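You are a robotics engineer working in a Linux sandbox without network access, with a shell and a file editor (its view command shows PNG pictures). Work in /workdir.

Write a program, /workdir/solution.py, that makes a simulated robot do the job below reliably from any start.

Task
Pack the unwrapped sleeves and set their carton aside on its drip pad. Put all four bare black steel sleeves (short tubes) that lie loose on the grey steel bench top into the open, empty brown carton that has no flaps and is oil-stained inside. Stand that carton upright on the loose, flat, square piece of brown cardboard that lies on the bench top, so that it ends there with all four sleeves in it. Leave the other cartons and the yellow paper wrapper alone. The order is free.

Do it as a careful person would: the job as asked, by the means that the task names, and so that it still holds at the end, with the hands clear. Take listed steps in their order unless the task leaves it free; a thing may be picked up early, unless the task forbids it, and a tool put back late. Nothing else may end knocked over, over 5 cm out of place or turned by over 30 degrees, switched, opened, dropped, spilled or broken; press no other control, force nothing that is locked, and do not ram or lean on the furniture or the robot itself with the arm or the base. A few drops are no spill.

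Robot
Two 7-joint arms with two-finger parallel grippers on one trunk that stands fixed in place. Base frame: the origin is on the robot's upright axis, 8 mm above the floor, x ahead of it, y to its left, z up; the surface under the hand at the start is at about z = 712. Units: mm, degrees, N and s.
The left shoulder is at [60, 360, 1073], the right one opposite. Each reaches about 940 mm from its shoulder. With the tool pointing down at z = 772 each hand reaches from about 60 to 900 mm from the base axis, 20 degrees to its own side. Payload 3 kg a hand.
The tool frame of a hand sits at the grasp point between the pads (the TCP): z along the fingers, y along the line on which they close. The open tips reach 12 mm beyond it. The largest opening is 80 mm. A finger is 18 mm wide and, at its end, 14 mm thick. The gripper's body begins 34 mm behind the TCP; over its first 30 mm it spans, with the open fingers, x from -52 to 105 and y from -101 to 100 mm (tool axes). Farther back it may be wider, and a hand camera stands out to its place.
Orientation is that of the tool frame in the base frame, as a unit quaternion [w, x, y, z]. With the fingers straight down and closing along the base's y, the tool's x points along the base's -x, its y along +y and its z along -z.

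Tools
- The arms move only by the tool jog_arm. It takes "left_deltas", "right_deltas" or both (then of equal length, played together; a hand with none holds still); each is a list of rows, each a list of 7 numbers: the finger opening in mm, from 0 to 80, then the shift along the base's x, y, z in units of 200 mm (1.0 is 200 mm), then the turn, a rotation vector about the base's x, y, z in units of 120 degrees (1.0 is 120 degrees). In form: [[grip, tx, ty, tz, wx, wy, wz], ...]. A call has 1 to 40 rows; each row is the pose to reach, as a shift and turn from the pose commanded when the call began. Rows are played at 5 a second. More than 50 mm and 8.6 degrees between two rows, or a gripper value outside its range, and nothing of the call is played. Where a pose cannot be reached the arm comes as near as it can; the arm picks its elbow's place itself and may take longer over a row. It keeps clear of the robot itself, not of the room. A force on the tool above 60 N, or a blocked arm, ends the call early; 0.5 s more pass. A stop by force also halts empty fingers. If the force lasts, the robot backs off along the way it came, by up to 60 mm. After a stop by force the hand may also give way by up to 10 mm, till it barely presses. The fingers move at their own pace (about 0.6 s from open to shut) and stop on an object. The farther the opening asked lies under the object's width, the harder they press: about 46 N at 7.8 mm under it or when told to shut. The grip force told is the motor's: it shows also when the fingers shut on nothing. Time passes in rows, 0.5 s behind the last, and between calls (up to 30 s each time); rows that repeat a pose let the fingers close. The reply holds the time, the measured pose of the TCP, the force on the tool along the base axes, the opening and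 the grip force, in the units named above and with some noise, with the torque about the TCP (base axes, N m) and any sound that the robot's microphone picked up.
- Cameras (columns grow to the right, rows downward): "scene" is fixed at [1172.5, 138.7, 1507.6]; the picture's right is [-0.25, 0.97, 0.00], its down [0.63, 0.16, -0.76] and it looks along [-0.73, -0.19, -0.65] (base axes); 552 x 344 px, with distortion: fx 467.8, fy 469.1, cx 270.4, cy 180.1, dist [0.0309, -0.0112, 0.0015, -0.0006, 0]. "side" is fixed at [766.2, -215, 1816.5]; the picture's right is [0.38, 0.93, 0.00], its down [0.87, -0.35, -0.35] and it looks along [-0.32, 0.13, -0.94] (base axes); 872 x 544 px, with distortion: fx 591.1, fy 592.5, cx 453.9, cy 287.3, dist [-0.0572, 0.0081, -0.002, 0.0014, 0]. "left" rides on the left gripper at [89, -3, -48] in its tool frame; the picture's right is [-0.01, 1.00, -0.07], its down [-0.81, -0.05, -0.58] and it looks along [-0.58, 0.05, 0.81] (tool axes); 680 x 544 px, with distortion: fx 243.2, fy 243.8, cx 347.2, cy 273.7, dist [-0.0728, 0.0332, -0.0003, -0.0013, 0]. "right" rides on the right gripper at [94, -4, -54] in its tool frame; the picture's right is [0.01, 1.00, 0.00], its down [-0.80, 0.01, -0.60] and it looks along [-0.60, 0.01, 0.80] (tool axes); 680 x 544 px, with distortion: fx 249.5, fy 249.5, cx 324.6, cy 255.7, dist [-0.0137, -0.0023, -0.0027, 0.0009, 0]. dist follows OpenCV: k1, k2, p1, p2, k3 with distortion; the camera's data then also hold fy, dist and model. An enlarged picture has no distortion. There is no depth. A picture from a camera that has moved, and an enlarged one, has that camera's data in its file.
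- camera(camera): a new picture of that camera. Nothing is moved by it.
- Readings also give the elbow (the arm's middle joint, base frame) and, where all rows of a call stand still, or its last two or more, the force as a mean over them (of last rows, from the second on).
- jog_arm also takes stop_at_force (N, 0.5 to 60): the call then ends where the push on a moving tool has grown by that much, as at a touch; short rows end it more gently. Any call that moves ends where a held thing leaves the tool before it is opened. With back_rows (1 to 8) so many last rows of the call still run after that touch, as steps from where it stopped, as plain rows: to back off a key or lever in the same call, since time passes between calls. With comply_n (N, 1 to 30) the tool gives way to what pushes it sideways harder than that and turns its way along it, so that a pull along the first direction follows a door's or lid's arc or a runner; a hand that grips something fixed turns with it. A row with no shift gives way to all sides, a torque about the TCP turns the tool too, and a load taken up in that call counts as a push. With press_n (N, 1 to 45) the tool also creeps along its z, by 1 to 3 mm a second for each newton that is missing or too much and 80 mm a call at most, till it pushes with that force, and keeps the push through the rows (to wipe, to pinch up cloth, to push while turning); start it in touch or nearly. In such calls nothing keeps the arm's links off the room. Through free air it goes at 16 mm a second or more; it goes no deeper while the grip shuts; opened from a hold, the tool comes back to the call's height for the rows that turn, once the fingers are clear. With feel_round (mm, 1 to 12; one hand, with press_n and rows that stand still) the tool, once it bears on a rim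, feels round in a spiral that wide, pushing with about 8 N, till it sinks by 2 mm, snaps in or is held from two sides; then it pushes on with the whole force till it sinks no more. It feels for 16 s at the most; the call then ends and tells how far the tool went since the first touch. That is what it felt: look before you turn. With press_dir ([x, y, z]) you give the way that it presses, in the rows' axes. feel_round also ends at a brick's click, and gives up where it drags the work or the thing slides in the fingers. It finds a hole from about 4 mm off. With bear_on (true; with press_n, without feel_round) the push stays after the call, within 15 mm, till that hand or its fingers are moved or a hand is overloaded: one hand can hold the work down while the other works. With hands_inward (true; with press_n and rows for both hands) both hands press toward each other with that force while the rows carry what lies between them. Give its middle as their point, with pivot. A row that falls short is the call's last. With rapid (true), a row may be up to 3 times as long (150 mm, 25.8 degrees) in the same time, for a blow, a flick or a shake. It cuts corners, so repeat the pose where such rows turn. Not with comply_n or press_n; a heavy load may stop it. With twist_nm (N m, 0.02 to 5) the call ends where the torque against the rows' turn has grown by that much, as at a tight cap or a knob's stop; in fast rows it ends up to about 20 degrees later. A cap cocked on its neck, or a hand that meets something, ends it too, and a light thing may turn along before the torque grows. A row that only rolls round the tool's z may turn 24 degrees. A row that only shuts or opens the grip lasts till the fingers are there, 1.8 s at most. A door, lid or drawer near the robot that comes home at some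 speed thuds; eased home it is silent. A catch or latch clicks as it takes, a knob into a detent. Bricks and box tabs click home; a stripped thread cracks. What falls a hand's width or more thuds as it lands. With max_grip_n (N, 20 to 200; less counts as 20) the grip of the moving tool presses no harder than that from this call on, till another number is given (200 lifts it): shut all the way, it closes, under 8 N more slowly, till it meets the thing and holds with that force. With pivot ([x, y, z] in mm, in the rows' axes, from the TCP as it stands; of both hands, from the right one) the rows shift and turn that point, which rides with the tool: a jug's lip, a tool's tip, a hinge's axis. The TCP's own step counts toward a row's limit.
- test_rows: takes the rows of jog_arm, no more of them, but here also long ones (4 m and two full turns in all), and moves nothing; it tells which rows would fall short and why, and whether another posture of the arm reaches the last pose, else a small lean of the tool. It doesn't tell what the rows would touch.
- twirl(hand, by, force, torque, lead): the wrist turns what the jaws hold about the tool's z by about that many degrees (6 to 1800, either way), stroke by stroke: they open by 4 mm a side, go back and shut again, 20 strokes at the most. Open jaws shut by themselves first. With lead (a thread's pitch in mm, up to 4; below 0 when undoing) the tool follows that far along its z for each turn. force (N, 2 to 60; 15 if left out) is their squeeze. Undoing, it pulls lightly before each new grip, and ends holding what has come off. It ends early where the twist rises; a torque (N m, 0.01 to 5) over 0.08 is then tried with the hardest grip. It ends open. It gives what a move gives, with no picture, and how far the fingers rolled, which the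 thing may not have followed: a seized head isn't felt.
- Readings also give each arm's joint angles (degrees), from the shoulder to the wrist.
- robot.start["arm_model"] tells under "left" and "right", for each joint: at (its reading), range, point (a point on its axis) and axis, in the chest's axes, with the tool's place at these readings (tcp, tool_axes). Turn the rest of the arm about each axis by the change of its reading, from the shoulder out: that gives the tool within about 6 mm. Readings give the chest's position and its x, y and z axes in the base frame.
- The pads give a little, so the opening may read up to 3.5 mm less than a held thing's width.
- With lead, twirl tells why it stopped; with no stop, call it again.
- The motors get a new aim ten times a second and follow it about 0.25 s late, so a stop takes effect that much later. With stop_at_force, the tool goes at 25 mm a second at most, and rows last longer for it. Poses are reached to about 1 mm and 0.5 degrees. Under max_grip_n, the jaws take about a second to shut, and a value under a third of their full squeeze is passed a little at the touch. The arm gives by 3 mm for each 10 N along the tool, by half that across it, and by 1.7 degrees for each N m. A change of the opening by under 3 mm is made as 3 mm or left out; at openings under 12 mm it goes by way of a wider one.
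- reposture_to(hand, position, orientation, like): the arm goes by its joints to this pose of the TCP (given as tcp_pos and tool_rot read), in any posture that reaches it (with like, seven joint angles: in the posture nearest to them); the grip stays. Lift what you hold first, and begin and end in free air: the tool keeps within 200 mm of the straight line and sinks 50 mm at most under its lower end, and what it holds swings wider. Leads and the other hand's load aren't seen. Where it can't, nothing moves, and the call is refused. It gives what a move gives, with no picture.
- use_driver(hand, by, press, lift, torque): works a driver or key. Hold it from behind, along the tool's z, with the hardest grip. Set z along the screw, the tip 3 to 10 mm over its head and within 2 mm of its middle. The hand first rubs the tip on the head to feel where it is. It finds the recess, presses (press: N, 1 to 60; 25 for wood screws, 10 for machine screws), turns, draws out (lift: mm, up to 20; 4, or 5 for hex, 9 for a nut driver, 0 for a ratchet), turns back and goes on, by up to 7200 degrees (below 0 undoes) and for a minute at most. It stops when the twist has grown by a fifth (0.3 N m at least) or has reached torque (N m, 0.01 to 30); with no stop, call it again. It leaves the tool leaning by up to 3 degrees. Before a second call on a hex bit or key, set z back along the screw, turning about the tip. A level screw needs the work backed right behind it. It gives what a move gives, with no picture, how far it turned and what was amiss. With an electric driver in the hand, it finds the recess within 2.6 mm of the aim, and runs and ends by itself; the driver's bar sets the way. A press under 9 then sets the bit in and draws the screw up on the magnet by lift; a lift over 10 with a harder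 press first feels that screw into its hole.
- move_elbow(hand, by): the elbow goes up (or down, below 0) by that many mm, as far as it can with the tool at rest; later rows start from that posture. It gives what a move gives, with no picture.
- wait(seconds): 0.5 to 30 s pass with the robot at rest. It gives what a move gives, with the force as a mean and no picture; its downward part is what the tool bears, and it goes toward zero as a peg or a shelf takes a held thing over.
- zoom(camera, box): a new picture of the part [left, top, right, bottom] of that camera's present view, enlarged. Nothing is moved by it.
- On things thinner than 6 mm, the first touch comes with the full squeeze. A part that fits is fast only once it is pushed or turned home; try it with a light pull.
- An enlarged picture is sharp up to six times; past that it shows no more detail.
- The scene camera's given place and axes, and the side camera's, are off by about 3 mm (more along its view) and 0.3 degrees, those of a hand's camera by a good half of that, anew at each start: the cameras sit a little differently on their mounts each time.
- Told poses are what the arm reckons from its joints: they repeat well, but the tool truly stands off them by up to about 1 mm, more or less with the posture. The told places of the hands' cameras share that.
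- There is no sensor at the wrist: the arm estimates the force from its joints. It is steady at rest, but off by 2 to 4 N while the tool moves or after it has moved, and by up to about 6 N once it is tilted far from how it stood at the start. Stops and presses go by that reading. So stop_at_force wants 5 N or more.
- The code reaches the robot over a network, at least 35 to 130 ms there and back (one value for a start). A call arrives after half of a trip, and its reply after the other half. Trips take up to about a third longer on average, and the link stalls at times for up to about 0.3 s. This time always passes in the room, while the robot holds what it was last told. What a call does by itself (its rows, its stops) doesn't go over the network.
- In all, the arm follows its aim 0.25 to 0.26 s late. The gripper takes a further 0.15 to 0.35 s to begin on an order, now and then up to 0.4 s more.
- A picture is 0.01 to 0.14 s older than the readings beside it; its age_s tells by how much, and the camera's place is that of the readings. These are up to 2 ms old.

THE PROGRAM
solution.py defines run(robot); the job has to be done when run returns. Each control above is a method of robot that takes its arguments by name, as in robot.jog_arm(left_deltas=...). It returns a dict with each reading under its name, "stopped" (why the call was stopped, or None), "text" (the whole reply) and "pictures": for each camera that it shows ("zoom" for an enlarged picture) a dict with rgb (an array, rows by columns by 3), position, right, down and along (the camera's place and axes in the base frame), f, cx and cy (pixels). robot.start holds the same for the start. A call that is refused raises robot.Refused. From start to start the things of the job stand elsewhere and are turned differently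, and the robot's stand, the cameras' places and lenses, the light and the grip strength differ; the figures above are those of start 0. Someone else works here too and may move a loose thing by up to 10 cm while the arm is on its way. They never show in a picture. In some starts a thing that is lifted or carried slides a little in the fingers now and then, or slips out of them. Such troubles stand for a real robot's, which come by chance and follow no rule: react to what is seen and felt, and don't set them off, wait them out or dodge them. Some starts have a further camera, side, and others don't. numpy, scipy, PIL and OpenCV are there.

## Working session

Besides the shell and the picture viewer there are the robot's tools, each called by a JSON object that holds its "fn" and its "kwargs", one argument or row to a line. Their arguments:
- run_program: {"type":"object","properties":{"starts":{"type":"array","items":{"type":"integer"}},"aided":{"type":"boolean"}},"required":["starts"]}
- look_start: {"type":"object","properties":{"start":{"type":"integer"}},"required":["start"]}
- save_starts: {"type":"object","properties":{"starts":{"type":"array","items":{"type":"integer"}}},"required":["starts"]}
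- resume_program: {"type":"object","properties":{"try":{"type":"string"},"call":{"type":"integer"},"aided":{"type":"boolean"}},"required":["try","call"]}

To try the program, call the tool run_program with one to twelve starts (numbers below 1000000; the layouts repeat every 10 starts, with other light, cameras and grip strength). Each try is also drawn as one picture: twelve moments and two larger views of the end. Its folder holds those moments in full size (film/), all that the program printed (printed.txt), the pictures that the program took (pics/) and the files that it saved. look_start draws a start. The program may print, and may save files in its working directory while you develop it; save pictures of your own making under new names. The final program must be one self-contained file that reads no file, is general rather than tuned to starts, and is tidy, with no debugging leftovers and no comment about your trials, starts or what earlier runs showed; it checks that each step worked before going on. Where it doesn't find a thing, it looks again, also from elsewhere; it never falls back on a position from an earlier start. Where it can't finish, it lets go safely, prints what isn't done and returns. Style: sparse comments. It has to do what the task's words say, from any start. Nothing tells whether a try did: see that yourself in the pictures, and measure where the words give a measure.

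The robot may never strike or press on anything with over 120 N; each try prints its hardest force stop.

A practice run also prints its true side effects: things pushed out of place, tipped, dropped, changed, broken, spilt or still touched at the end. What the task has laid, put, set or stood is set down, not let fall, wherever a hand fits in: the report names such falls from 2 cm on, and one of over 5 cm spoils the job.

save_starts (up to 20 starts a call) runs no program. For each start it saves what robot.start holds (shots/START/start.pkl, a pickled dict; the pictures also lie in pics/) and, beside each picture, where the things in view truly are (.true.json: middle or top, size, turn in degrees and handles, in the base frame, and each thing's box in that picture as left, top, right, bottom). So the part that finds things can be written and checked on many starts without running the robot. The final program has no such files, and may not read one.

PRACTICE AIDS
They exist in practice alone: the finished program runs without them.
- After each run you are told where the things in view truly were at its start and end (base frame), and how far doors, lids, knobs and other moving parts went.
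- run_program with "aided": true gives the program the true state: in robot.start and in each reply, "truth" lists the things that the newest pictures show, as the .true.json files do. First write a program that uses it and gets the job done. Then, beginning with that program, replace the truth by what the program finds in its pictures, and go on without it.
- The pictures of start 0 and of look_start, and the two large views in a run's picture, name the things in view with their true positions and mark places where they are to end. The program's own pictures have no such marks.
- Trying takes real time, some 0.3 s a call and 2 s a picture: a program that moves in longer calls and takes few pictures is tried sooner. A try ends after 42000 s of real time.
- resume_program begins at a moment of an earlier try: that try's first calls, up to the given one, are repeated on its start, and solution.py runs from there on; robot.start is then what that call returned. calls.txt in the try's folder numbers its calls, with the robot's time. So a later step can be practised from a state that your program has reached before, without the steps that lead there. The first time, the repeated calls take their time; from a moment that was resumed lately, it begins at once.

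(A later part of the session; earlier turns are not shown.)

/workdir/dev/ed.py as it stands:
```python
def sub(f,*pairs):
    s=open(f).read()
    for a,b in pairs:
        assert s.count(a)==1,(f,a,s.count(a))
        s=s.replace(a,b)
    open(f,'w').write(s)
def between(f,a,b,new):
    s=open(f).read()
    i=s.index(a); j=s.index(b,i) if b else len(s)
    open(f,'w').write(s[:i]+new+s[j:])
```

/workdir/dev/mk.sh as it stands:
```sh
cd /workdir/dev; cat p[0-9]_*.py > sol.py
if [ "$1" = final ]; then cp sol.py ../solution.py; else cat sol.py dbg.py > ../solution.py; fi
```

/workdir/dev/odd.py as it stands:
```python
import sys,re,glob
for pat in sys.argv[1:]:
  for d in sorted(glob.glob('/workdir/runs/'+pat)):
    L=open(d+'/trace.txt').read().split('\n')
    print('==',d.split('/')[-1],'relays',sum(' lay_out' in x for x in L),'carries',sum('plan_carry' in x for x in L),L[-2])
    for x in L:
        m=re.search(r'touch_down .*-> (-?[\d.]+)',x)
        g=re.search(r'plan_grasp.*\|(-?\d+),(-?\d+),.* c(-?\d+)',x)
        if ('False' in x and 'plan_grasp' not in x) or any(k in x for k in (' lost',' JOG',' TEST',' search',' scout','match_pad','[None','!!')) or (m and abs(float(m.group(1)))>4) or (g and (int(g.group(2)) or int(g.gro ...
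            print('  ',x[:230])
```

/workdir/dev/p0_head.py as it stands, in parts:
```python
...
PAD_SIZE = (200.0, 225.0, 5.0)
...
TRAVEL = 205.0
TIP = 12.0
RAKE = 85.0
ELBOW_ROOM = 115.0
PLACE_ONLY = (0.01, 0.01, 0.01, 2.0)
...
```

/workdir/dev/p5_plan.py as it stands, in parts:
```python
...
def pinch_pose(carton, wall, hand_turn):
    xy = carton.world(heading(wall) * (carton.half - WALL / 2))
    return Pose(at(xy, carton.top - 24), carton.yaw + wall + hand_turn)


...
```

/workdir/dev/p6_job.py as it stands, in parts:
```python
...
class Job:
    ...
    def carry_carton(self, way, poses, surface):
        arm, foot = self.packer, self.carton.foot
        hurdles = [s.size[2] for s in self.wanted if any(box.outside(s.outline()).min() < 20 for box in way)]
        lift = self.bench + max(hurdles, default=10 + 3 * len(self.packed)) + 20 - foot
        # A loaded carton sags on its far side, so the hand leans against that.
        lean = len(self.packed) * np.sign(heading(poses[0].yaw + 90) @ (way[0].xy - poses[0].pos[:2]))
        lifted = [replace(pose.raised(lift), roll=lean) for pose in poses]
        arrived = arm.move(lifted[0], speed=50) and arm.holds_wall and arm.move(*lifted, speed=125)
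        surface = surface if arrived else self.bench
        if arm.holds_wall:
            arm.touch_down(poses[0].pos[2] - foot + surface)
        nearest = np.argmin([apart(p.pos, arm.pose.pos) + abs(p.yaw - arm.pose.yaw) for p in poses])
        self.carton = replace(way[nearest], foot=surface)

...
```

{"fn": "run_program", "kwargs": {
  "starts": [60,61,62,63,64,65,66,67,68,69],
  "aided": true
}}

```text
start 60: the program ran to its end; ended at 389 s after 178 calls; force stops 0; side effects: pad front was pushed out of place; pad front hangs over the edge; picture: runs/011_start60/film.png
truly, at the start (base frame, mm): steel sleeve middle [447.0, 319.0, 724.0], turned 2.0 degrees; empty carton middle [558.0, -23.0, 769.0], turned -178.0 degrees; steel sleeve middle [345.0, 112.0, 724.0], turned -6.0 degrees; steel sleeve middle [644.0, 166.0, 724.0], turned -92.0 degrees; steel sleeve middle [542.0, 164.0, 724.0], turned -53.0 degrees; cardboard pad middle [543.0, -351.0, 714.0], turned 178.0 degrees; flapped carton near flap middle [746.0, -25.0, 805.0], turned to 186.0 degrees (shut 0.0, open 186.0); flapped carton right flap middle [894.0, -144.0, 819.0], turned to 178.0 degrees (shut 0.0, open 178.0); crumpled plastic bag middle [902.0, -42.0, 834.0]; flapped carton left flap middle [899.0, 71.0, 840.0], turned to 130.0 degrees (shut 0.0, open 130.0)
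truly, at the end (base frame, mm): steel sleeve middle [623.0, -502.0, 735.0], turned 86.0 degrees; empty carton middle [614.0, -553.0, 774.0], turned -94.0 degrees; steel sleeve middle [568.0, -528.0, 735.0], turned 137.0 degrees; steel sleeve middle [664.0, -546.0, 735.0], turned -144.0 degrees; steel sleeve middle [594.0, -601.0, 735.0], turned -119.0 degrees; cardboard pad middle [615.0, -554.0, 714.0], turned 176.0 degrees
truly, parts that move: flapped carton near flap turns from 0 (shut) to 186 (open) degrees: 186 at the start, 186 to 186 on the way, 186 at the end; flapped carton right flap turns from 0 (shut) to 178 (open) degrees: 178 at the start, 178 to 178 on the way, 178 at the end; flapped carton left flap turns from 0 (shut) to 130 (open) degrees: 130 at the start, 130 to 130 on the way, 130 at the end
Done: the carton stands on its pad with all four sleeves in it.

start 61: the program ran to its end; ended at 443 s after 194 calls; force stops 0; side effects: none; picture: runs/011_start61/film.png
truly, at the start (base frame, mm): steel sleeve middle [580.0, 196.0, 739.0], turned 1.0 degrees; empty carton middle [592.0, -12.0, 785.0], turned 112.0 degrees; steel sleeve middle [458.0, 370.0, 739.0], turned -123.0 degrees; steel sleeve middle [726.0, 361.0, 739.0], turned 147.0 degrees; steel sleeve middle [570.0, 431.0, 739.0], turned -175.0 degrees; cardboard pad middle [690.0, -348.0, 730.0], turned 176.0 degrees; flapped carton near flap middle [825.0, 0.0, 821.0], turned to 186.0 degrees (shut 0.0, open 186.0); flapped carton right flap middle [972.0, -119.0, 834.0], turned to 178.0 degrees (shut 0.0, open 178.0); crumpled plastic bag middle [980.0, -17.0, 849.0]
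truly, at the end (base frame, mm): steel sleeve middle [709.0, -409.0, 750.0], turned -69.0 degrees; empty carton middle [688.0, -355.0, 790.0], turned 85.0 degrees; steel sleeve middle [693.0, -303.0, 750.0], turned -121.0 degrees; steel sleeve middle [643.0, -339.0, 750.0], turned 129.0 degrees; steel sleeve middle [738.0, -338.0, 750.0], turned -146.0 degrees; cardboard pad middle [688.0, -349.0, 730.0], turned 176.0 degrees
truly, parts that move: flapped carton near flap turns from 0 (shut) to 186 (open) degrees: 186 at the start, 186 to 186 on the way, 186 at the end; flapped carton right flap turns from 0 (shut) to 178 (open) degrees: 178 at the start, 178 to 178 on the way, 178 at the end; flapped carton left flap turns from 0 (shut) to 130 (open) degrees: 130 at the start, 130 to 130 on the way, 130 at the end
Done: the carton stands on its pad with all four sleeves in it.

start 62: the program ran to its end; ended at 389 s after 178 calls; force stops 0; side effects: none; picture: runs/011_start62/film.png
truly, at the start (base frame, mm): steel sleeve middle [571.0, 101.0, 733.0], turned 95.0 degrees; empty carton middle [533.0, -107.0, 779.0], turned -4.0 degrees; steel sleeve middle [657.0, 370.0, 733.0], turned 23.0 degrees; steel sleeve middle [667.0, 142.0, 733.0], turned -172.0 degrees; steel sleeve middle [571.0, 290.0, 733.0], turned -169.0 degrees; cardboard pad middle [482.0, -372.0, 724.0], turned -114.0 degrees; flapped carton near flap middle [801.0, -67.0, 815.0], turned to 186.0 degrees (shut 0.0, open 186.0)
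truly, at the end (base frame, mm): steel sleeve middle [471.0, -423.0, 744.0], turned -75.0 degrees; empty carton middle [483.0, -373.0, 784.0], turned -25.0 degrees; steel sleeve middle [522.0, -338.0, 744.0], turned 26.0 degrees; steel sleeve middle [449.0, -336.0, 744.0], turned -50.0 degrees; steel sleeve middle [524.0, -397.0, 744.0], turned -179.0 degrees; cardboard pad middle [482.0, -373.0, 724.0], turned -115.0 degrees
truly, parts that move: flapped carton near flap turns from 0 (shut) to 186 (open) degrees: 186 at the start, 186 to 186 on the way, 186 at the end; flapped carton left flap turns from 0 (shut) to 130 (open) degrees: 130 at the start, 130 to 130 on the way, 130 at the end; flapped carton right flap turns from 0 (shut) to 178 (open) degrees: 178 at the start, 178 to 178 on the way, 178 at the end
Done: the carton stands on its pad with all four sleeves in it.

start 63: the program ran to its end; ended at 354 s after 159 calls; force stops 0; side effects: none; picture: runs/011_start63/film.png
truly, at the start (base frame, mm): steel sleeve middle [386.0, 306.0, 732.0], turned -166.0 degrees; empty carton middle [408.0, -39.0, 777.0], turned 93.0 degrees; steel sleeve middle [508.0, 398.0, 732.0], turned 105.0 degrees; steel sleeve middle [550.0, 125.0, 732.0], turned 104.0 degrees; steel sleeve middle [586.0, 325.0, 732.0], turned 131.0 degrees; cardboard pad middle [409.0, -395.0, 722.0], turned 34.0 degrees; flapped carton near flap middle [744.0, -31.0, 814.0], turned to 186.0 degrees (shut 0.0, open 186.0); flapped carton right flap middle [882.0, -161.0, 827.0], turned to 178.0 degrees (shut 0.0, open 178.0); crumpled plastic bag middle [897.0, -60.0, 842.0]; flapped carton left flap middle [903.0, 53.0, 848.0], turned to 130.0 degrees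 (shut 0.0, open 130.0)
truly, at the end (base frame, mm): steel sleeve middle [404.0, -340.0, 743.0], turned -84.0 degrees; empty carton middle [411.0, -395.0, 782.0], turned 125.0 degrees; steel sleeve middle [462.0, -388.0, 743.0], turned -5.0 degrees; steel sleeve middle [379.0, -429.0, 743.0], turned -104.0 degrees; steel sleeve middle [437.0, -436.0, 743.0], turned -25.0 degrees; cardboard pad middle [409.0, -395.0, 722.0], turned 34.0 degrees
truly, parts that move: flapped carton near flap turns from 0 (shut) to 186 (open) degrees: 186 at the start, 186 to 186 on the way, 186 at the end; flapped carton right flap turns from 0 (shut) to 178 (open) degrees: 178 at the start, 178 to 178 on the way, 178 at the end; flapped carton left flap turns from 0 (shut) to 130 (open) degrees: 130 at the start, 130 to 130 on the way, 130 at the end
Done: the carton stands on its pad with all four sleeves in it.

start 64: the program ran to its end; ended at 384 s after 180 calls; force stops 0; side effects: none; picture: runs/011_start64/film.png
truly, at the start (base frame, mm): steel sleeve middle [615.0, 131.0, 727.0], turned 135.0 degrees; empty carton middle [427.0, -66.0, 772.0], turned -103.0 degrees; steel sleeve middle [309.0, 278.0, 727.0], turned -94.0 degrees; steel sleeve middle [463.0, 398.0, 727.0], turned -26.0 degrees; steel sleeve middle [526.0, 476.0, 727.0], turned -114.0 degrees; cardboard pad middle [519.0, -369.0, 717.0], turned 97.0 degrees; flapped carton near flap middle [742.0, 26.0, 809.0], turned to 186.0 degrees (shut 0.0, open 186.0)
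truly, at the end (base frame, mm): steel sleeve middle [463.0, -381.0, 738.0], turned -18.0 degrees; empty carton middle [517.0, -391.0, 777.0], turned -172.0 degrees; steel sleeve middle [539.0, -439.0, 738.0], turned 139.0 degrees; steel sleeve middle [532.0, -340.0, 738.0], turned -121.0 degrees; steel sleeve middle [569.0, -389.0, 738.0], turned -172.0 degrees; cardboard pad middle [521.0, -388.0, 717.0], turned 98.0 degrees
truly, parts that move: flapped carton near flap turns from 0 (shut) to 186 (open) degrees: 186 at the start, 186 to 186 on the way, 186 at the end; flapped carton left flap turns from 0 (shut) to 130 (open) degrees: 130 at the start, 130 to 130 on the way, 130 at the end; flapped carton right flap turns from 0 (shut) to 178 (open) degrees: 178 at the start, 178 to 178 on the way, 178 at the end; lined carton right flap turns from 0 (shut) to 256 (open) degrees: 256 at the start, 256 to 256 on the way, 256 at the end; lined carton near flap turns from 0 (shut) to 186 (open) degrees: 186 at the start, 186 to 186 on the way, 186 at the end
Done: the carton stands on its pad with all four sleeves in it.

start 65: the program ran to its end; ended at 303 s after 142 calls; force stops 0; side effects: none; picture: runs/011_start65/film.png
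truly, at the start (base frame, mm): steel sleeve middle [399.0, -128.0, 722.0], turned 89.0 degrees; empty carton middle [598.0, -148.0, 768.0], turned -18.0 degrees; steel sleeve middle [540.0, 370.0, 722.0], turned -149.0 degrees; steel sleeve middle [554.0, 241.0, 722.0], turned -84.0 degrees; steel sleeve middle [654.0, 85.0, 722.0], turned 148.0 degrees; cardboard pad middle [583.0, -419.0, 713.0], turned 164.0 degrees; flapped carton near flap middle [789.0, -130.0, 804.0], turned to 186.0 degrees (shut 0.0, open 186.0); flapped carton right flap middle [916.0, -271.0, 817.0], turned to 178.0 degrees (shut 0.0, open 178.0); crumpled plastic bag middle [940.0, -171.0, 833.0]; flapped carton left flap middle [955.0, -59.0, 839.0], turned to 130.0 degrees (shut 0.0, open 130.0); flapped carton middle [937.0, -157.0, 760.0], turned -101.0 degrees
truly, at the end (base frame, mm): steel sleeve middle [624.0, -452.0, 734.0], turned -56.0 degrees; empty carton middle [584.0, -418.0, 773.0], turned 73.0 degrees; steel sleeve middle [610.0, -372.0, 734.0], turned 53.0 degrees; steel sleeve middle [542.0, -383.0, 734.0], turned -56.0 degrees; steel sleeve middle [564.0, -465.0, 734.0], turned 74.0 degrees; cardboard pad middle [583.0, -418.0, 713.0], turned 163.0 degrees
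truly, parts that move: flapped carton near flap turns from 0 (shut) to 186 (open) degrees: 186 at the start, 186 to 186 on the way, 186 at the end; flapped carton right flap turns from 0 (shut) to 178 (open) degrees: 178 at the start, 178 to 178 on the way, 178 at the end; flapped carton left flap turns from 0 (shut) to 130 (open) degrees: 130 at the start, 130 to 130 on the way, 130 at the end
Done: the carton stands on its pad with all four sleeves in it.

start 66: the program ran to its end; ended at 391 s after 182 calls; force stops 0; side effects: none; picture: runs/011_start66/film.png
truly, at the start (base frame, mm): steel sleeve middle [404.0, 179.0, 736.0], turned -170.0 degrees; empty carton middle [558.0, -43.0, 781.0], turned -49.0 degrees; steel sleeve middle [701.0, 361.0, 736.0], turned 125.0 degrees; steel sleeve middle [650.0, 240.0, 736.0], turned 145.0 degrees; steel sleeve middle [530.0, 476.0, 736.0], turned -96.0 degrees; cardboard pad middle [598.0, -367.0, 726.0], turned 26.0 degrees; flapped carton near flap middle [801.0, 8.0, 817.0], turned to 186.0 degrees (shut 0.0, open 186.0)
truly, at the end (base frame, mm): steel sleeve middle [604.0, -418.0, 746.0], turned 91.0 degrees; empty carton middle [599.0, -368.0, 786.0], turned -64.0 degrees; steel sleeve middle [546.0, -371.0, 746.0], turned 166.0 degrees; steel sleeve middle [638.0, -336.0, 746.0], turned 66.0 degrees; steel sleeve middle [582.0, -321.0, 746.0], turned 116.0 degrees; cardboard pad middle [599.0, -368.0, 726.0], turned 26.0 degrees
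truly, parts that move: flapped carton near flap turns from 0 (shut) to 186 (open) degrees: 186 at the start, 186 to 186 on the way, 186 at the end; flapped carton left flap turns from 0 (shut) to 130 (open) degrees: 130 at the start, 130 to 130 on the way, 130 at the end; flapped carton right flap turns from 0 (shut) to 178 (open) degrees: 178 at the start, 178 to 178 on the way, 178 at the end
Done: the carton stands on its pad with all four sleeves in it.

start 67: the program ran to its end; ended at 395 s after 182 calls; force stops 0; side effects: none; picture: runs/011_start67/film.png
truly, at the start (base frame, mm): steel sleeve middle [375.0, 369.0, 727.0], turned 97.0 degrees; empty carton middle [512.0, -47.0, 773.0], turned 156.0 degrees; steel sleeve middle [628.0, 287.0, 727.0], turned 21.0 degrees; steel sleeve middle [355.0, 181.0, 727.0], turned -161.0 degrees; steel sleeve middle [639.0, 378.0, 727.0], turned -40.0 degrees; cardboard pad middle [493.0, -372.0, 718.0], turned -31.0 degrees
truly, at the end (base frame, mm): steel sleeve middle [452.0, -348.0, 738.0], turned -165.0 degrees; empty carton middle [494.0, -366.0, 778.0], turned -121.0 degrees; steel sleeve middle [511.0, -315.0, 738.0], turned -96.0 degrees; steel sleeve middle [541.0, -366.0, 738.0], turned -165.0 degrees; steel sleeve middle [464.0, -404.0, 738.0], turned 70.0 degrees; cardboard pad middle [492.0, -366.0, 718.0], turned -31.0 degrees
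truly, parts that move: flapped carton near flap turns from 0 (shut) to 186 (open) degrees: 186 at the start, 186 to 186 on the way, 186 at the end; flapped carton left flap turns from 0 (shut) to 130 (open) degrees: 130 at the start, 130 to 130 on the way, 130 at the end; flapped carton right flap turns from 0 (shut) to 178 (open) degrees: 178 at the start, 178 to 178 on the way, 178 at the end
Done: the carton stands on its pad with all four sleeves in it.

start 68: the program ran to its end; ended at 345 s after 150 calls; force stops 0; side effects: none; picture: runs/011_start68/film.png
truly, at the start (base frame, mm): steel sleeve middle [351.0, -48.0, 725.0], turned -172.0 degrees; empty carton middle [536.0, -99.0, 770.0], turned 5.0 degrees; steel sleeve middle [453.0, 286.0, 725.0], turned -172.0 degrees; steel sleeve middle [665.0, 319.0, 725.0], turned 10.0 degrees; steel sleeve middle [405.0, 118.0, 725.0], turned -142.0 degrees; cardboard pad middle [638.0, -442.0, 715.0], turned -126.0 degrees; flapped carton near flap middle [748.0, -92.0, 806.0], turned to 186.0 degrees (shut 0.0, open 186.0)
truly, at the end (base frame, mm): steel sleeve middle [662.0, -390.0, 736.0], turned 95.0 degrees; empty carton middle [643.0, -434.0, 775.0], turned -36.0 degrees; steel sleeve middle [597.0, -458.0, 736.0], turned 14.0 degrees; steel sleeve middle [605.0, -404.0, 735.0], turned 160.0 degrees; steel sleeve middle [674.0, -478.0, 736.0], turned 125.0 degrees; cardboard pad middle [639.0, -442.0, 715.0], turned -126.0 degrees
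truly, parts that move: flapped carton near flap turns from 0 (shut) to 186 (open) degrees: 186 at the start, 186 to 186 on the way, 186 at the end; flapped carton left flap turns from 0 (shut) to 130 (open) degrees: 130 at the start, 130 to 130 on the way, 130 at the end; flapped carton right flap turns from 0 (shut) to 178 (open) degrees: 178 at the start, 178 to 178 on the way, 178 at the end; lined carton right flap turns from 0 (shut) to 256 (open) degrees: 256 at the start, 256 to 256 on the way, 256 at the end
Done: the carton stands on its pad with all four sleeves in it.

start 69: the program ran to its end; ended at 309 s after 142 calls; force stops 0; side effects: none; picture: runs/011_start69/film.png
truly, at the start (base frame, mm): steel sleeve middle [469.0, 193.0, 741.0], turned 71.0 degrees; empty carton middle [606.0, -186.0, 786.0], turned -5.0 degrees; steel sleeve middle [447.0, 313.0, 741.0], turned 11.0 degrees; steel sleeve middle [693.0, 272.0, 741.0], turned -2.0 degrees; steel sleeve middle [617.0, -4.0, 741.0], turned 138.0 degrees; cardboard pad middle [484.0, -468.0, 731.0], turned -165.0 degrees; flapped carton near flap middle [796.0, -101.0, 822.0], turned to 186.0 degrees (shut 0.0, open 186.0)
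truly, at the end (base frame, mm): steel sleeve middle [529.0, -446.0, 752.0], turned 55.0 degrees; empty carton middle [486.0, -467.0, 791.0], turned -76.0 degrees; steel sleeve middle [437.0, -454.0, 752.0], turned 154.0 degrees; steel sleeve middle [474.0, -417.0, 752.0], turned -50.0 degrees; steel sleeve middle [479.0, -521.0, 752.0], turned 79.0 degrees; cardboard pad middle [485.0, -468.0, 731.0], turned -166.0 degrees
truly, parts that move: flapped carton near flap turns from 0 (shut) to 186 (open) degrees: 186 at the start, 186 to 186 on the way, 186 at the end; flapped carton left flap turns from 0 (shut) to 130 (open) degrees: 130 at the start, 130 to 130 on the way, 130 at the end; flapped carton right flap turns from 0 (shut) to 178 (open) degrees: 178 at the start, 178 to 178 on the way, 178 at the end
Done: the carton stands on its pad with all four sleeves in it.
```

```bash
cd /workdir/dev && sed -n 1,48p ../runs/011_start60/trace.txt | cut -c1-220; python odd.py '011*' | grep -v carton_shifted
```

```text
4   pic0 c3 l overview s(447,319,724,2,t0) e(558,-23,769,-178,t0) s(345,112,724,-6,t0) s(644,166,724,-92,t0) s(542,164,724,-53,t0) c(543,-351,714,178,t0)
9   pic1 c5 l overview
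13   pic2 c7 l overview
22   pic3 c10 r overview
28   pic4 c12 r overview
31   pic5 c14 r overview
31 find_box  -> <558,-22,1 z712> 
31 find_box  -> <542,-351,88 z709> 
31 find_lying  -> [[0.66 <645,168,90 z711>] [0.59 <542,162,125 z711>] [0.68 <445,318,5 z711>] [0.66 <342,112,175 z711>]] 
31 find_standing  -> [] 
31 survey  -> None [<558,-22,1 z711> [197.14 226.07 111.86] <542,-351,88 z711>]
31 plan_carry  -> [[[ 558.   -22.1    0. ] [ 523.4  -42.1    0. ] [ 523.4  -42.1    0. ] [ 542.3 -350.5   86.2] [ 542.3 -350.5   86.2]] 180 -90.00] 
39   pic6 c17 r move_carton
39 refit_carton  -> True <560,-24,2 z711>
47   pic7 c21 r carton_shifted e(560,-23,769,-178,t0)
47 carton_shifted  -> False 
56 touch_down [r 803.48] -> 25.62 
66   pic8 c28 r corner_views e(542,-350,769,-93,t0) c(615,-554,714,176,t0)
72   pic9 c30 r corner_views
72 refit_carton  -> True <542,-349,87 z716>
72 match_pad  -> <616,-552,86 z711> 
72 inspect  -> None [<542,-349,87 z711> [197.14 226.07 111.86] <616,-552,86 z711>]
72 plan_carry  -> [[[ 541.7 -349.2    0. ] [ 541.7 -349.2    0. ] [ 541.7 -349.2    0. ] [ 616.5 -552.1   -1. ] [ 616.5 -552.1   -1. ]] 0 90.00] 
75   pic10 c33 r move_carton
75 refit_carton  -> True <543,-348,87 z711>
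82   pic11 c37 r carton_shifted e(542,-348,770,-92,t0)
82 carton_shifted  -> False 
90 touch_down [r 803.48] -> -0.28 
97   pic12 c45 r corner_views e(615,-552,774,-94,t0)
102   pic13 c47 r corner_views
102 refit_carton  -> True <615,-552,86 z716>
102 inspect  -> None [<615,-552,86 z716> [197.14 226.07 111.86] <616,-552,86 z711>]
102 choose_slot  -> S(P(601,-585,827|-119,0,0) d18) 
108   pic14 c49 r examine
108 find_lying  -> [[0.74 <542,164,126 z711>] [0.62 <644,164,88 z711>] [0.41 <354,114,178 z711>]] 
108 examine [ <542,164,126 z711> S(P(601,-585,827|-119,0,0) d18)] -> True 
108 plan_grasp  -> G(r P(531,178,723|-54,0,0) d18 o50 c112) 
113   pic15 c53 r pick
113 find_lying  -> [[0.83 <542,164,126 z711>]] 
119 touch_down [r 722.62] -> 1.98 
119 correct_bench [ 2.98] -> None 
122 pick  -> True 
130   pic16 c59 r aim s(603,-589,925,-118,t1)
130 find_held  -> 18.00 
130 refit_carton  -> True <614,-551,86 z719>
130 choose_slot  -> S(P(601,-584,830|-119,0,0) d18) 
142 touch_down [r 738.10] -> -1.30 
148   pic17 c69 r look_inside e(614,-552,774,-94,t0) s(592,-599,734,-119,t0)
== 011_start60 relays 2 carries 2 cpu 46
   56 touch_down [r 803.48] -> 25.62 
   72 match_pad  -> <616,-552,86 z711> 
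   160    TEST right hand would fall short: row 5, 6, 7 (row 5: the arm would meet the other arm; short by 46.0 mm and 6.0 degrees; no clear posture reaches the last pose from here; it does with the tool turned by [-1.0, -30.0, 0.0] 
   160    TEST right hand would fall short: row 5, 6, 7 (row 5: the arm would meet the other arm; short by 46.0 mm and 6.0 degrees; no clear posture reaches the last pose from here; it does with the tool turned by [-1.0, -30.0, 0.0] 
== 011_start61 relays 3 carries 2 cpu 51
   170 scout [ <726,360,148 z731>] -> None 
   170 plan_grasp  -> G(l P(726,360,744|-62,46,0) d0 o64 c26) 
== 011_start62 relays 3 carries 1 cpu 51
== 011_start63 relays 2 carries 1 cpu 48
   245 touch_down [r 745.90] -> 7.00 
== 011_start64 relays 2 carries 2 cpu 49
   52 touch_down [r 807.96] -> 17.54 
   64 match_pad  -> <524,-392,8 z714> 
   296 scout [ <527,475,68 z714>] -> None 
   296 plan_grasp  -> G(l P(518,452,731|-112,20,0) d-25 o50 c29) 
== 011_start65 relays 1 carries 1 cpu 42
== 011_start66 relays 3 carries 1 cpu 48
   208 scout [ <702,360,124 z722>] -> None 
   208 plan_grasp  -> G(l P(716,339,739|-56,20,0) d-25 o50 c23) 
== 011_start67 relays 3 carries 1 cpu 48
   298 scout [ <640,376,140 z720>] -> None 
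   298 plan_grasp  -> G(l P(652,366,732|-56,34,0) d-16 o56 c27) 
== 011_start68 relays 1 carries 1 cpu 51
   245 scout [ <666,318,10 z716>] -> None 
   245 plan_grasp  -> G(l P(641,314,728|10,-12,0) d25 o50 c26) 
== 011_start69 relays 1 carries 1 cpu 40
```

```bash
cd /workdir/dev && sed -n 7,30p ../runs/011_start64/trace.txt | cut -c1-220; sed -n 1,40p ../runs/011_start60/calls.txt | cut -c1-200; sed -n 7,22p ../runs/009_start50/trace.txt | cut -c1-200;  sed -n 7,22p ../runs/006_start30/trace.txt | cut -c1-200
```

```text
28 find_box  -> <427,-66,77 z714> 
28 find_box  -> <520,-368,7 z713> 
28 find_lying  -> [[0.67 <312,278,90 z714>] [0.63 <525,475,65 z714>] [0.63 <462,395,155 z714>] [0.65 <615,130,135 z714>]] 
28 find_standing  -> [] 
28 survey  -> None [<427,-66,77 z714> [195.15 224.88 113.17] <520,-368,7 z714>]
28 plan_carry  -> [[[ 427.1  -65.7    0. ] [ 427.1  -65.7    0. ] [ 427.1  -65.7    0. ] [ 519.7 -367.8  -69.9] [ 519.7 -367.8  -69.9]] 0 90.00] 
36   pic6 c17 r move_carton
36 refit_carton  -> True <428,-63,77 z714>
44   pic7 c21 r carton_shifted e(428,-64,773,-103,t0)
44 carton_shifted  -> False 
52 touch_down [r 807.96] -> 17.54 
59   pic8 c28 r corner_views e(519,-369,777,-173,t0) c(521,-388,717,98,t0)
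64   pic9 c30 r corner_views
64 refit_carton  -> True <519,-368,7 z719>
64 match_pad  -> <524,-392,8 z714> 
64 inspect  -> None [<519,-368,7 z719> [195.15 224.88 113.17] <524,-392,8 z714>]
64 plan_carry  -> [[[ 519.3 -367.7    0. ] [ 519.3 -367.7    0. ] [ 519.3 -367.7    0. ] [ 523.7 -391.8    1.2] [ 523.7 -391.8    1.2]] 0 90.00] 
67   pic10 c33 r move_carton
67 refit_carton  -> True <523,-368,7 z719>
73   pic11 c37 r carton_shifted e(521,-369,778,-173,t0)
73 carton_shifted  -> False 
79 touch_down [r 807.96] -> 0.14 
88   pic12 c45 r corner_views e(522,-392,777,-172,t0)
93   pic13 c47 r corner_views
1 2.6 s jog_arm
2 4.0 s jog_arm
3 4.1 s camera
4 9.3 s jog_arm
5 9.4 s camera
6 12.6 s jog_arm
7 12.7 s camera
8 19.1 s jog_arm
9 21.5 s jog_arm
10 21.5 s camera
11 27.5 s jog_arm
12 27.6 s camera
13 30.8 s jog_arm
14 30.9 s camera
15 35.0 s test_rows
16 38.9 s jog_arm
17 39.0 s camera
18 40.2 s jog_arm
19 43.6 s jog_arm
20 46.9 s jog_arm
21 46.9 s camera
22 49.1 s jog_arm
23 55.5 s jog_arm
24 56.5 s jog_arm
25 58.1 s jog_arm
26 59.5 s jog_arm
27 66.3 s jog_arm
28 66.4 s camera
29 72.0 s jog_arm
30 72.1 s camera
31 73.2 s test_rows
32 75.1 s jog_arm
33 75.2 s camera
34 76.4 s jog_arm
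35 79.0 s jog_arm
36 81.8 s jog_arm
37 81.9 s camera
38 83.3 s jog_arm
39 86.5 s jog_arm
40 87.8 s jog_arm
27 find_box  -> <559,-22,2 z710> 
27 find_box  -> <543,-349,88 z709> 
27 find_lying  -> [[0.77 <542,165,125 z709>] [0.78 <645,165,85 z709>] [0.67 <448,318,5 z709>] [0.61 <342,112,175 z709>] [0.45 <290,-252,35 z709>]] 
27 find_standing  -> [[0.43 <655,172,0 z709>] [0.42 <652,135,0 z709>] [0.40 <312,-245,0 z709>] [0.38 <415,315,0 z709>] [0.37 <462,322,0 z709>] [0.33 <548,165,0 z709>] [0.32 <568,135,0 z709>] [0.32 <90
27 survey  -> None [<559,-22,2 z709> [195.32 225.13 114.38] <543,-349,88 z709>]
27 plan_carry  -> [[[ 558.5  -21.7    0. ] [ 523.9  -41.7    0. ] [ 523.9  -41.7    0. ] [ 543.4 -349.5   85.8] [ 543.4 -349.5   85.8]] 180 -90.00] 
34   pic6 c17 r move_carton
34 refit_carton  -> True <560,-23,2 z709>
42   pic7 c21 r carton_shifted e(561,-23,770,-178,t0)
42 carton_shifted  -> False 
53 touch_down [r 804.79] -> 0.51 
63   pic8 c29 r corner_views e(544,-349,774,-92,t0) c(543,-349,714,178,t0)
68   pic9 c31 r corner_views
68 refit_carton  -> True <544,-348,87 z714>
68 inspect  -> None [<544,-348,87 z714> [195.32 225.13 114.38] <543,-349,88 z709>]
68 choose_slot  -> S(P(514,-351,829|137,0,0) d25) 
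29 find_box  -> <559,-23,1 z713> 
29 find_box  -> <542,-350,87 z714> 
29 find_sleeves  -> [[0.71 <542,165,125 z714>] [0.69 <645,165,90 z714>] [0.63 <348,110,175 z714>] [0.54 <450,318,5 z714>] [0.46 <292,-252,35 z714>] [0.40 <298,-680,95 z714>] [0.35 <310,-215,90 z714>]]
29 survey  -> None [<559,-23,1 z714> [194.35 225.04 114.54] <542,-350,87 z714>]
29 plan_carry  -> [[[ 558.6  -23.1    0. ] [ 523.9  -43.1    0. ] [ 535.  -227.1    0. ] [ 542.4 -349.8   86.1] [ 542.4 -349.8   86.1]] 180 -90.00] 
36   pic6 c17 r move_carton
36 refit_carton  -> True <558,-23,2 z714>
55 touch_down [r 809.12] -> 0.38 
65   pic7 c28 r corner_views e(542,-349,774,-93,t0) c(543,-350,714,178,t0)
71   pic8 c30 r corner_views
71 refit_carton  -> True <542,-348,87 z719>
71 inspect  -> None [<542,-348,87 z719> [194.35 225.04 114.54] <542,-350,87 z714>]
71 choose_slot  -> S(P(514,-350,833|137,0,0) d25) 
76   pic9 c32 r examine
76 find_sleeves  -> [[0.85 <644,166,88 z714>] [0.80 <542,164,124 z714>] [0.70 <358,112,174 z714>]] 
76 examine [ <542,164,124 z714> r 125.00] -> True 
```

```bash
cd /workdir && cat > solution.py <<'E'
def run(robot):
    s=robot.start
    print({k:s[k] for k in s if k.startswith('right_') and 'joint' not in k and 'elbow' not in k})
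    for c in ('right','scene'):
        r=robot.camera(camera=c)
    print([t for t in r['truth'] if t['name'] in ('empty carton','cardboard pad')])
E
```

```text
(no output)
```

{"fn": "resume_program", "kwargs": {
  "try": "011_start60",
  "call": 22,
  "aided": true
}}

```text
start 60: the program ran to its end; ended at 49 s after 2 calls; force stops 0; side effects: empty carton is still touched; picture: runs/012_start60/film.png
truly, at the start (base frame, mm): steel sleeve middle [447.0, 319.0, 724.0], turned 2.0 degrees; empty carton middle [558.0, -23.0, 769.0], turned -178.0 degrees; steel sleeve middle [345.0, 112.0, 724.0], turned -6.0 degrees; steel sleeve middle [644.0, 166.0, 724.0], turned -92.0 degrees; steel sleeve middle [542.0, 164.0, 724.0], turned -53.0 degrees; cardboard pad middle [543.0, -351.0, 714.0], turned 178.0 degrees; flapped carton near flap middle [746.0, -25.0, 805.0], turned to 186.0 degrees (shut 0.0, open 186.0); flapped carton right flap middle [894.0, -144.0, 819.0], turned to 178.0 degrees (shut 0.0, open 178.0); crumpled plastic bag middle [902.0, -42.0, 834.0]; flapped carton left flap middle [899.0, 71.0, 840.0], turned to 130.0 degrees (shut 0.0, open 130.0)
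truly, at the end (base frame, mm): steel sleeve middle [447.0, 319.0, 724.0], turned 2.0 degrees; empty carton middle [560.0, -24.0, 769.0], turned -178.0 degrees; steel sleeve middle [345.0, 112.0, 724.0], turned -6.0 degrees; steel sleeve middle [644.0, 166.0, 724.0], turned -92.0 degrees; steel sleeve middle [542.0, 164.0, 724.0], turned -53.0 degrees; cardboard pad middle [543.0, -351.0, 714.0], turned 178.0 degrees; flapped carton near flap middle [746.0, -25.0, 805.0], turned to 186.0 degrees (shut 0.0, open 186.0); flapped carton middle [896.0, -29.0, 762.0], turned -91.0 degrees; crumpled plastic bag middle [902.0, -42.0, 834.0]; flapped carton right flap middle [894.0, -144.0, 819.0], turned to 178.0 degrees (shut 0.0, open 178.0); flapped carton left flap middle [899.0, 71.0, 840.0], turned to 130.0 degrees (shut 0.0, open 130.0)
truly, parts that move: flapped carton near flap turns from 0 (shut) to 186 (open) degrees: 186 at the start, 186 to 186 on the way, 186 at the end; flapped carton right flap turns from 0 (shut) to 178 (open) degrees: 178 at the start, 178 to 178 on the way, 178 at the end; flapped carton left flap turns from 0 (shut) to 130 (open) degrees: 130 at the start, 130 to 130 on the way, 130 at the end
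{'right_tcp_pos': [463.1, -26.6, 829.0], 'right_tool_rot': [-0.002, 0.718, -0.697, 0.001], 'right_wrist_force': [-2.5, 0.0, 1.3], 'right_ft_torque': [-0.06, -0.62, -0.03], 'right_finger_gap': 3.6, 'right_gripper_force': 34.3}
[{'name': 'empty carton', 'centre': [560.0, -24.0, 769.0], 'size': [198.0, 228.0, 115.0], 'yaw': -178.0, 'tilt': 0, 'foot_top_z': [712.0, 827.0]}, {'name': 'cardboard pad', 'centre': [543.0, -351.0, 714.0], 'size': [225.0, 200.0, 5.0], 'yaw': 178.0, 'tilt': 0, 'foot_top_z': [712.0, 717.0]}]
```

{"fn": "resume_program", "kwargs": {
  "try": "011_start60",
  "call": 23,
  "aided": true
}}

```text
start 60: the program ran to its end; ended at 56 s after 2 calls; force stops 0; side effects: pad front was pushed out of place; empty carton is still touched; pad front hangs over the edge; picture: runs/013_start60/film.png
truly, at the start (base frame, mm): steel sleeve middle [447.0, 319.0, 724.0], turned 2.0 degrees; empty carton middle [558.0, -23.0, 769.0], turned -178.0 degrees; steel sleeve middle [345.0, 112.0, 724.0], turned -6.0 degrees; steel sleeve middle [644.0, 166.0, 724.0], turned -92.0 degrees; steel sleeve middle [542.0, 164.0, 724.0], turned -53.0 degrees; cardboard pad middle [543.0, -351.0, 714.0], turned 178.0 degrees; flapped carton near flap middle [746.0, -25.0, 805.0], turned to 186.0 degrees (shut 0.0, open 186.0); flapped carton right flap middle [894.0, -144.0, 819.0], turned to 178.0 degrees (shut 0.0, open 178.0); crumpled plastic bag middle [902.0, -42.0, 834.0]; flapped carton left flap middle [899.0, 71.0, 840.0], turned to 130.0 degrees (shut 0.0, open 130.0)
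truly, at the end (base frame, mm): steel sleeve middle [447.0, 319.0, 724.0], turned 2.0 degrees; empty carton middle [542.0, -350.0, 769.0], turned -93.0 degrees; steel sleeve middle [345.0, 112.0, 724.0], turned -6.0 degrees; steel sleeve middle [644.0, 166.0, 724.0], turned -92.0 degrees; steel sleeve middle [542.0, 164.0, 724.0], turned -53.0 degrees; cardboard pad middle [615.0, -554.0, 714.0], turned 176.0 degrees
truly, parts that move: flapped carton near flap turns from 0 (shut) to 186 (open) degrees: 186 at the start, 186 to 186 on the way, 186 at the end; flapped carton right flap turns from 0 (shut) to 178 (open) degrees: 178 at the start, 178 to 178 on the way, 178 at the end; flapped carton left flap turns from 0 (shut) to 130 (open) degrees: 130 at the start, 130 to 130 on the way, 130 at the end
{'right_tcp_pos': [537.9, -446.7, 829.0], 'right_tool_rot': [-0.002, 1.0, -0.026, -0.001], 'right_wrist_force': [-3.7, 2.2, -0.4], 'right_ft_torque': [-0.1, -0.24, 0.07], 'right_finger_gap': 3.6, 'right_gripper_force': 34.3}
[{'name': 'empty carton', 'centre': [542.0, -350.0, 769.0], 'size': [198.0, 228.0, 115.0], 'yaw': -93.0, 'tilt': 0, 'foot_top_z': [712.0, 827.0]}, {'name': 'cardboard pad', 'centre': [615.0, -554.0, 714.0], 'size': [225.0, 200.0, 5.0], 'yaw': 176.0, 'tilt': 0, 'foot_top_z': [712.0, 717.0]}]
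```

{"fn": "resume_program", "kwargs": {
  "try": "011_start64",
  "call": 22,
  "aided": true
}}

```text
start 64: the program ran to its end; ended at 45 s after 2 calls; force stops 0; side effects: empty carton is still touched; picture: runs/014_start64/film.png
truly, at the start (base frame, mm): steel sleeve middle [615.0, 131.0, 727.0], turned 135.0 degrees; empty carton middle [427.0, -66.0, 772.0], turned -103.0 degrees; steel sleeve middle [309.0, 278.0, 727.0], turned -94.0 degrees; steel sleeve middle [463.0, 398.0, 727.0], turned -26.0 degrees; steel sleeve middle [526.0, 476.0, 727.0], turned -114.0 degrees; cardboard pad middle [519.0, -369.0, 717.0], turned 97.0 degrees; flapped carton near flap middle [742.0, 26.0, 809.0], turned to 186.0 degrees (shut 0.0, open 186.0)
truly, at the end (base frame, mm): steel sleeve middle [615.0, 131.0, 727.0], turned 135.0 degrees; empty carton middle [428.0, -63.0, 801.0], turned -103.0 degrees; steel sleeve middle [309.0, 278.0, 727.0], turned -94.0 degrees; steel sleeve middle [463.0, 398.0, 727.0], turned -26.0 degrees; steel sleeve middle [526.0, 476.0, 727.0], turned -114.0 degrees; cardboard pad middle [519.0, -369.0, 717.0], turned 97.0 degrees; flapped carton near flap middle [742.0, 26.0, 809.0], turned to 186.0 degrees (shut 0.0, open 186.0); flapped carton left flap middle [888.0, 131.0, 844.0], turned to 130.0 degrees (shut 0.0, open 130.0)
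truly, parts that move: flapped carton near flap turns from 0 (shut) to 186 (open) degrees: 186 at the start, 186 to 186 on the way, 186 at the end; flapped carton left flap turns from 0 (shut) to 130 (open) degrees: 130 at the start, 130 to 130 on the way, 130 at the end; flapped carton right flap turns from 0 (shut) to 178 (open) degrees: 178 at the start, 178 to 178 on the way, 178 at the end
{'right_tcp_pos': [449.3, 30.3, 832.9], 'right_tool_rot': [0.0, 0.993, -0.117, 0.0], 'right_wrist_force': [-1.1, -0.6, -0.7], 'right_ft_torque': [0.2, -0.1, 0.1], 'right_finger_gap': 4.0, 'right_gripper_force': 25.6}
[{'name': 'empty carton', 'centre': [428.0, -63.0, 801.0], 'size': [198.0, 228.0, 115.0], 'yaw': -103.0, 'tilt': 1, 'foot_top_z': [742.0, 860.0]}, {'name': 'cardboard pad', 'centre': [519.0, -369.0, 717.0], 'size': [225.0, 200.0, 5.0], 'yaw': 97.0, 'tilt': 0, 'foot_top_z': [715.0, 720.0]}]
```

{"fn": "resume_program", "kwargs": {
  "try": "011_start64",
  "call": 23,
  "aided": true
}}

```text
start 64: the program ran to its end; ended at 51 s after 2 calls; force stops 0; side effects: empty carton is still touched; picture: runs/015_start64/film.png
truly, at the start (base frame, mm): steel sleeve middle [615.0, 131.0, 727.0], turned 135.0 degrees; empty carton middle [427.0, -66.0, 772.0], turned -103.0 degrees; steel sleeve middle [309.0, 278.0, 727.0], turned -94.0 degrees; steel sleeve middle [463.0, 398.0, 727.0], turned -26.0 degrees; steel sleeve middle [526.0, 476.0, 727.0], turned -114.0 degrees; cardboard pad middle [519.0, -369.0, 717.0], turned 97.0 degrees; flapped carton near flap middle [742.0, 26.0, 809.0], turned to 186.0 degrees (shut 0.0, open 186.0)
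truly, at the end (base frame, mm): steel sleeve middle [615.0, 131.0, 727.0], turned 135.0 degrees; empty carton middle [520.0, -370.0, 783.0], turned -173.0 degrees; steel sleeve middle [309.0, 278.0, 727.0], turned -94.0 degrees; steel sleeve middle [463.0, 398.0, 727.0], turned -26.0 degrees; steel sleeve middle [526.0, 476.0, 727.0], turned -114.0 degrees; cardboard pad middle [521.0, -388.0, 717.0], turned 98.0 degrees; flapped carton right flap middle [896.0, -84.0, 822.0], turned to 178.0 degrees (shut 0.0, open 178.0); flapped carton near flap middle [742.0, 26.0, 809.0], turned to 186.0 degrees (shut 0.0, open 186.0)
truly, parts that move: flapped carton near flap turns from 0 (shut) to 186 (open) degrees: 186 at the start, 186 to 186 on the way, 186 at the end; flapped carton left flap turns from 0 (shut) to 130 (open) degrees: 130 at the start, 130 to 130 on the way, 130 at the end; flapped carton right flap turns from 0 (shut) to 178 (open) degrees: 178 at the start, 178 to 178 on the way, 178 at the end
{'right_tcp_pos': [614.9, -356.3, 833.3], 'right_tool_rot': [0.0, 0.75, -0.662, 0.002], 'right_wrist_force': [-1.2, -0.9, -0.3], 'right_ft_torque': [0.11, -0.1, 0.11], 'right_finger_gap': 4.0, 'right_gripper_force': 22.8}
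[{'name': 'empty carton', 'centre': [520.0, -370.0, 783.0], 'size': [198.0, 228.0, 115.0], 'yaw': -173.0, 'tilt': 1, 'foot_top_z': [723.0, 842.0]}, {'name': 'cardboard pad', 'centre': [521.0, -388.0, 717.0], 'size': [225.0, 200.0, 5.0], 'yaw': 98.0, 'tilt': 0, 'foot_top_z': [715.0, 720.0]}]
```

```bash
cd /workdir/dev && python - <<'E'
from ed import *
sub('p6_job.py',
("""        lift = self.bench + max(hurdles, default=10 + 3 * len(self.packed)) + 20 - foot
""","""        # High enough to clear the pad even if the wall slides down to the fingertips.
        lift = self.bench + max(PINCH + TIP + 2 * PAD_SIZE[2], max(hurdles, default=0) + 20) - foot
"""))
sub('p0_head.py',("TIP = 12.0\n","TIP = 12.0\nPINCH = 24.0\n"))
sub('p5_plan.py',("carton.top - 24)","carton.top - PINCH)"))
E
sh mk.sh; python -c "import sol"; grep -n -B8 -A8 "> 7.00" ../runs/011_start63/trace.txt | cut -c1-200; sed -n 11,22p ../runs/011_start61/trace.txt | cut -c1-200
```

```text
75-220   pic21 c99 r pick
76-220 find_lying  -> [[0.80 <451,-45,100 z721>]] 
77-226 touch_down [r 733.40] -> -1.20 
78-228 pick  -> True 
79-234   pic22 c105 r aim s(444,-394,938,-4,t0)
80-234 find_held  -> 24.00 
81-234 refit_carton  -> True <409,-396,125 z726>
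82-234 choose_slot  -> S(P(415,-426,840|-25,0,0) d24) 
83:245 touch_down [r 745.90] -> 7.00 
84-251   pic23 c114 r look_inside s(437,-436,743,-25,t0)
85-251 refit_carton  -> True <410,-396,125 z726>
86-251 find_packed  -> [<436,-436,156 z732> <378,-429,76 z732> <402,-341,96 z732>] 
87-251 pack  -> True 
88-251 choose_slot  -> S(P(437,-383,840|-5,0,0) d25) 
89-262   pic24 c117 l examine
90-262 find_lying  -> [[0.74 <506,396,106 z721>]] 
91-262 examine [ <506,396,106 z720> S(P(437,-383,840|-5,0,0) d25)] -> True 
30 survey  -> None [<593,-13,112 z731> [197.85 226.59 111.81] <691,-349,86 z731>]
30 plan_carry  -> [[[ 592.7  -12.9    0. ] [ 592.7  -52.9    0. ] [ 651.8 -230.7    0. ] [ 691.1 -349.3  -26.2] [ 691.1 -349.3  -26.2]] 0 90.00] 
39   pic6 c17 r move_carton
39 refit_carton  -> True <597,-12,112 z731>
56   pic7 c24 r corner_views e(594,-89,785,112,t0)
61   pic8 c26 r corner_views
61 find_box  -> <594,-90,112 z729> 
61 refit_carton  -> True <594,-90,112 z731>
61 inspect  -> None [<594,-90,112 z731> [197.85 226.59 111.81] <691,-349,86 z731>]
61 plan_carry  -> [[[ 594.   -89.8    0. ] [ 594.   -89.8    0. ] [ 652.3 -245.5    0. ] [ 691.1 -349.3  -26.3] [ 691.1 -349.3  -26.3]] 0 90.00] 
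65   pic9 c29 r move_carton
65 refit_carton  -> True <598,-88,112 z731>
```

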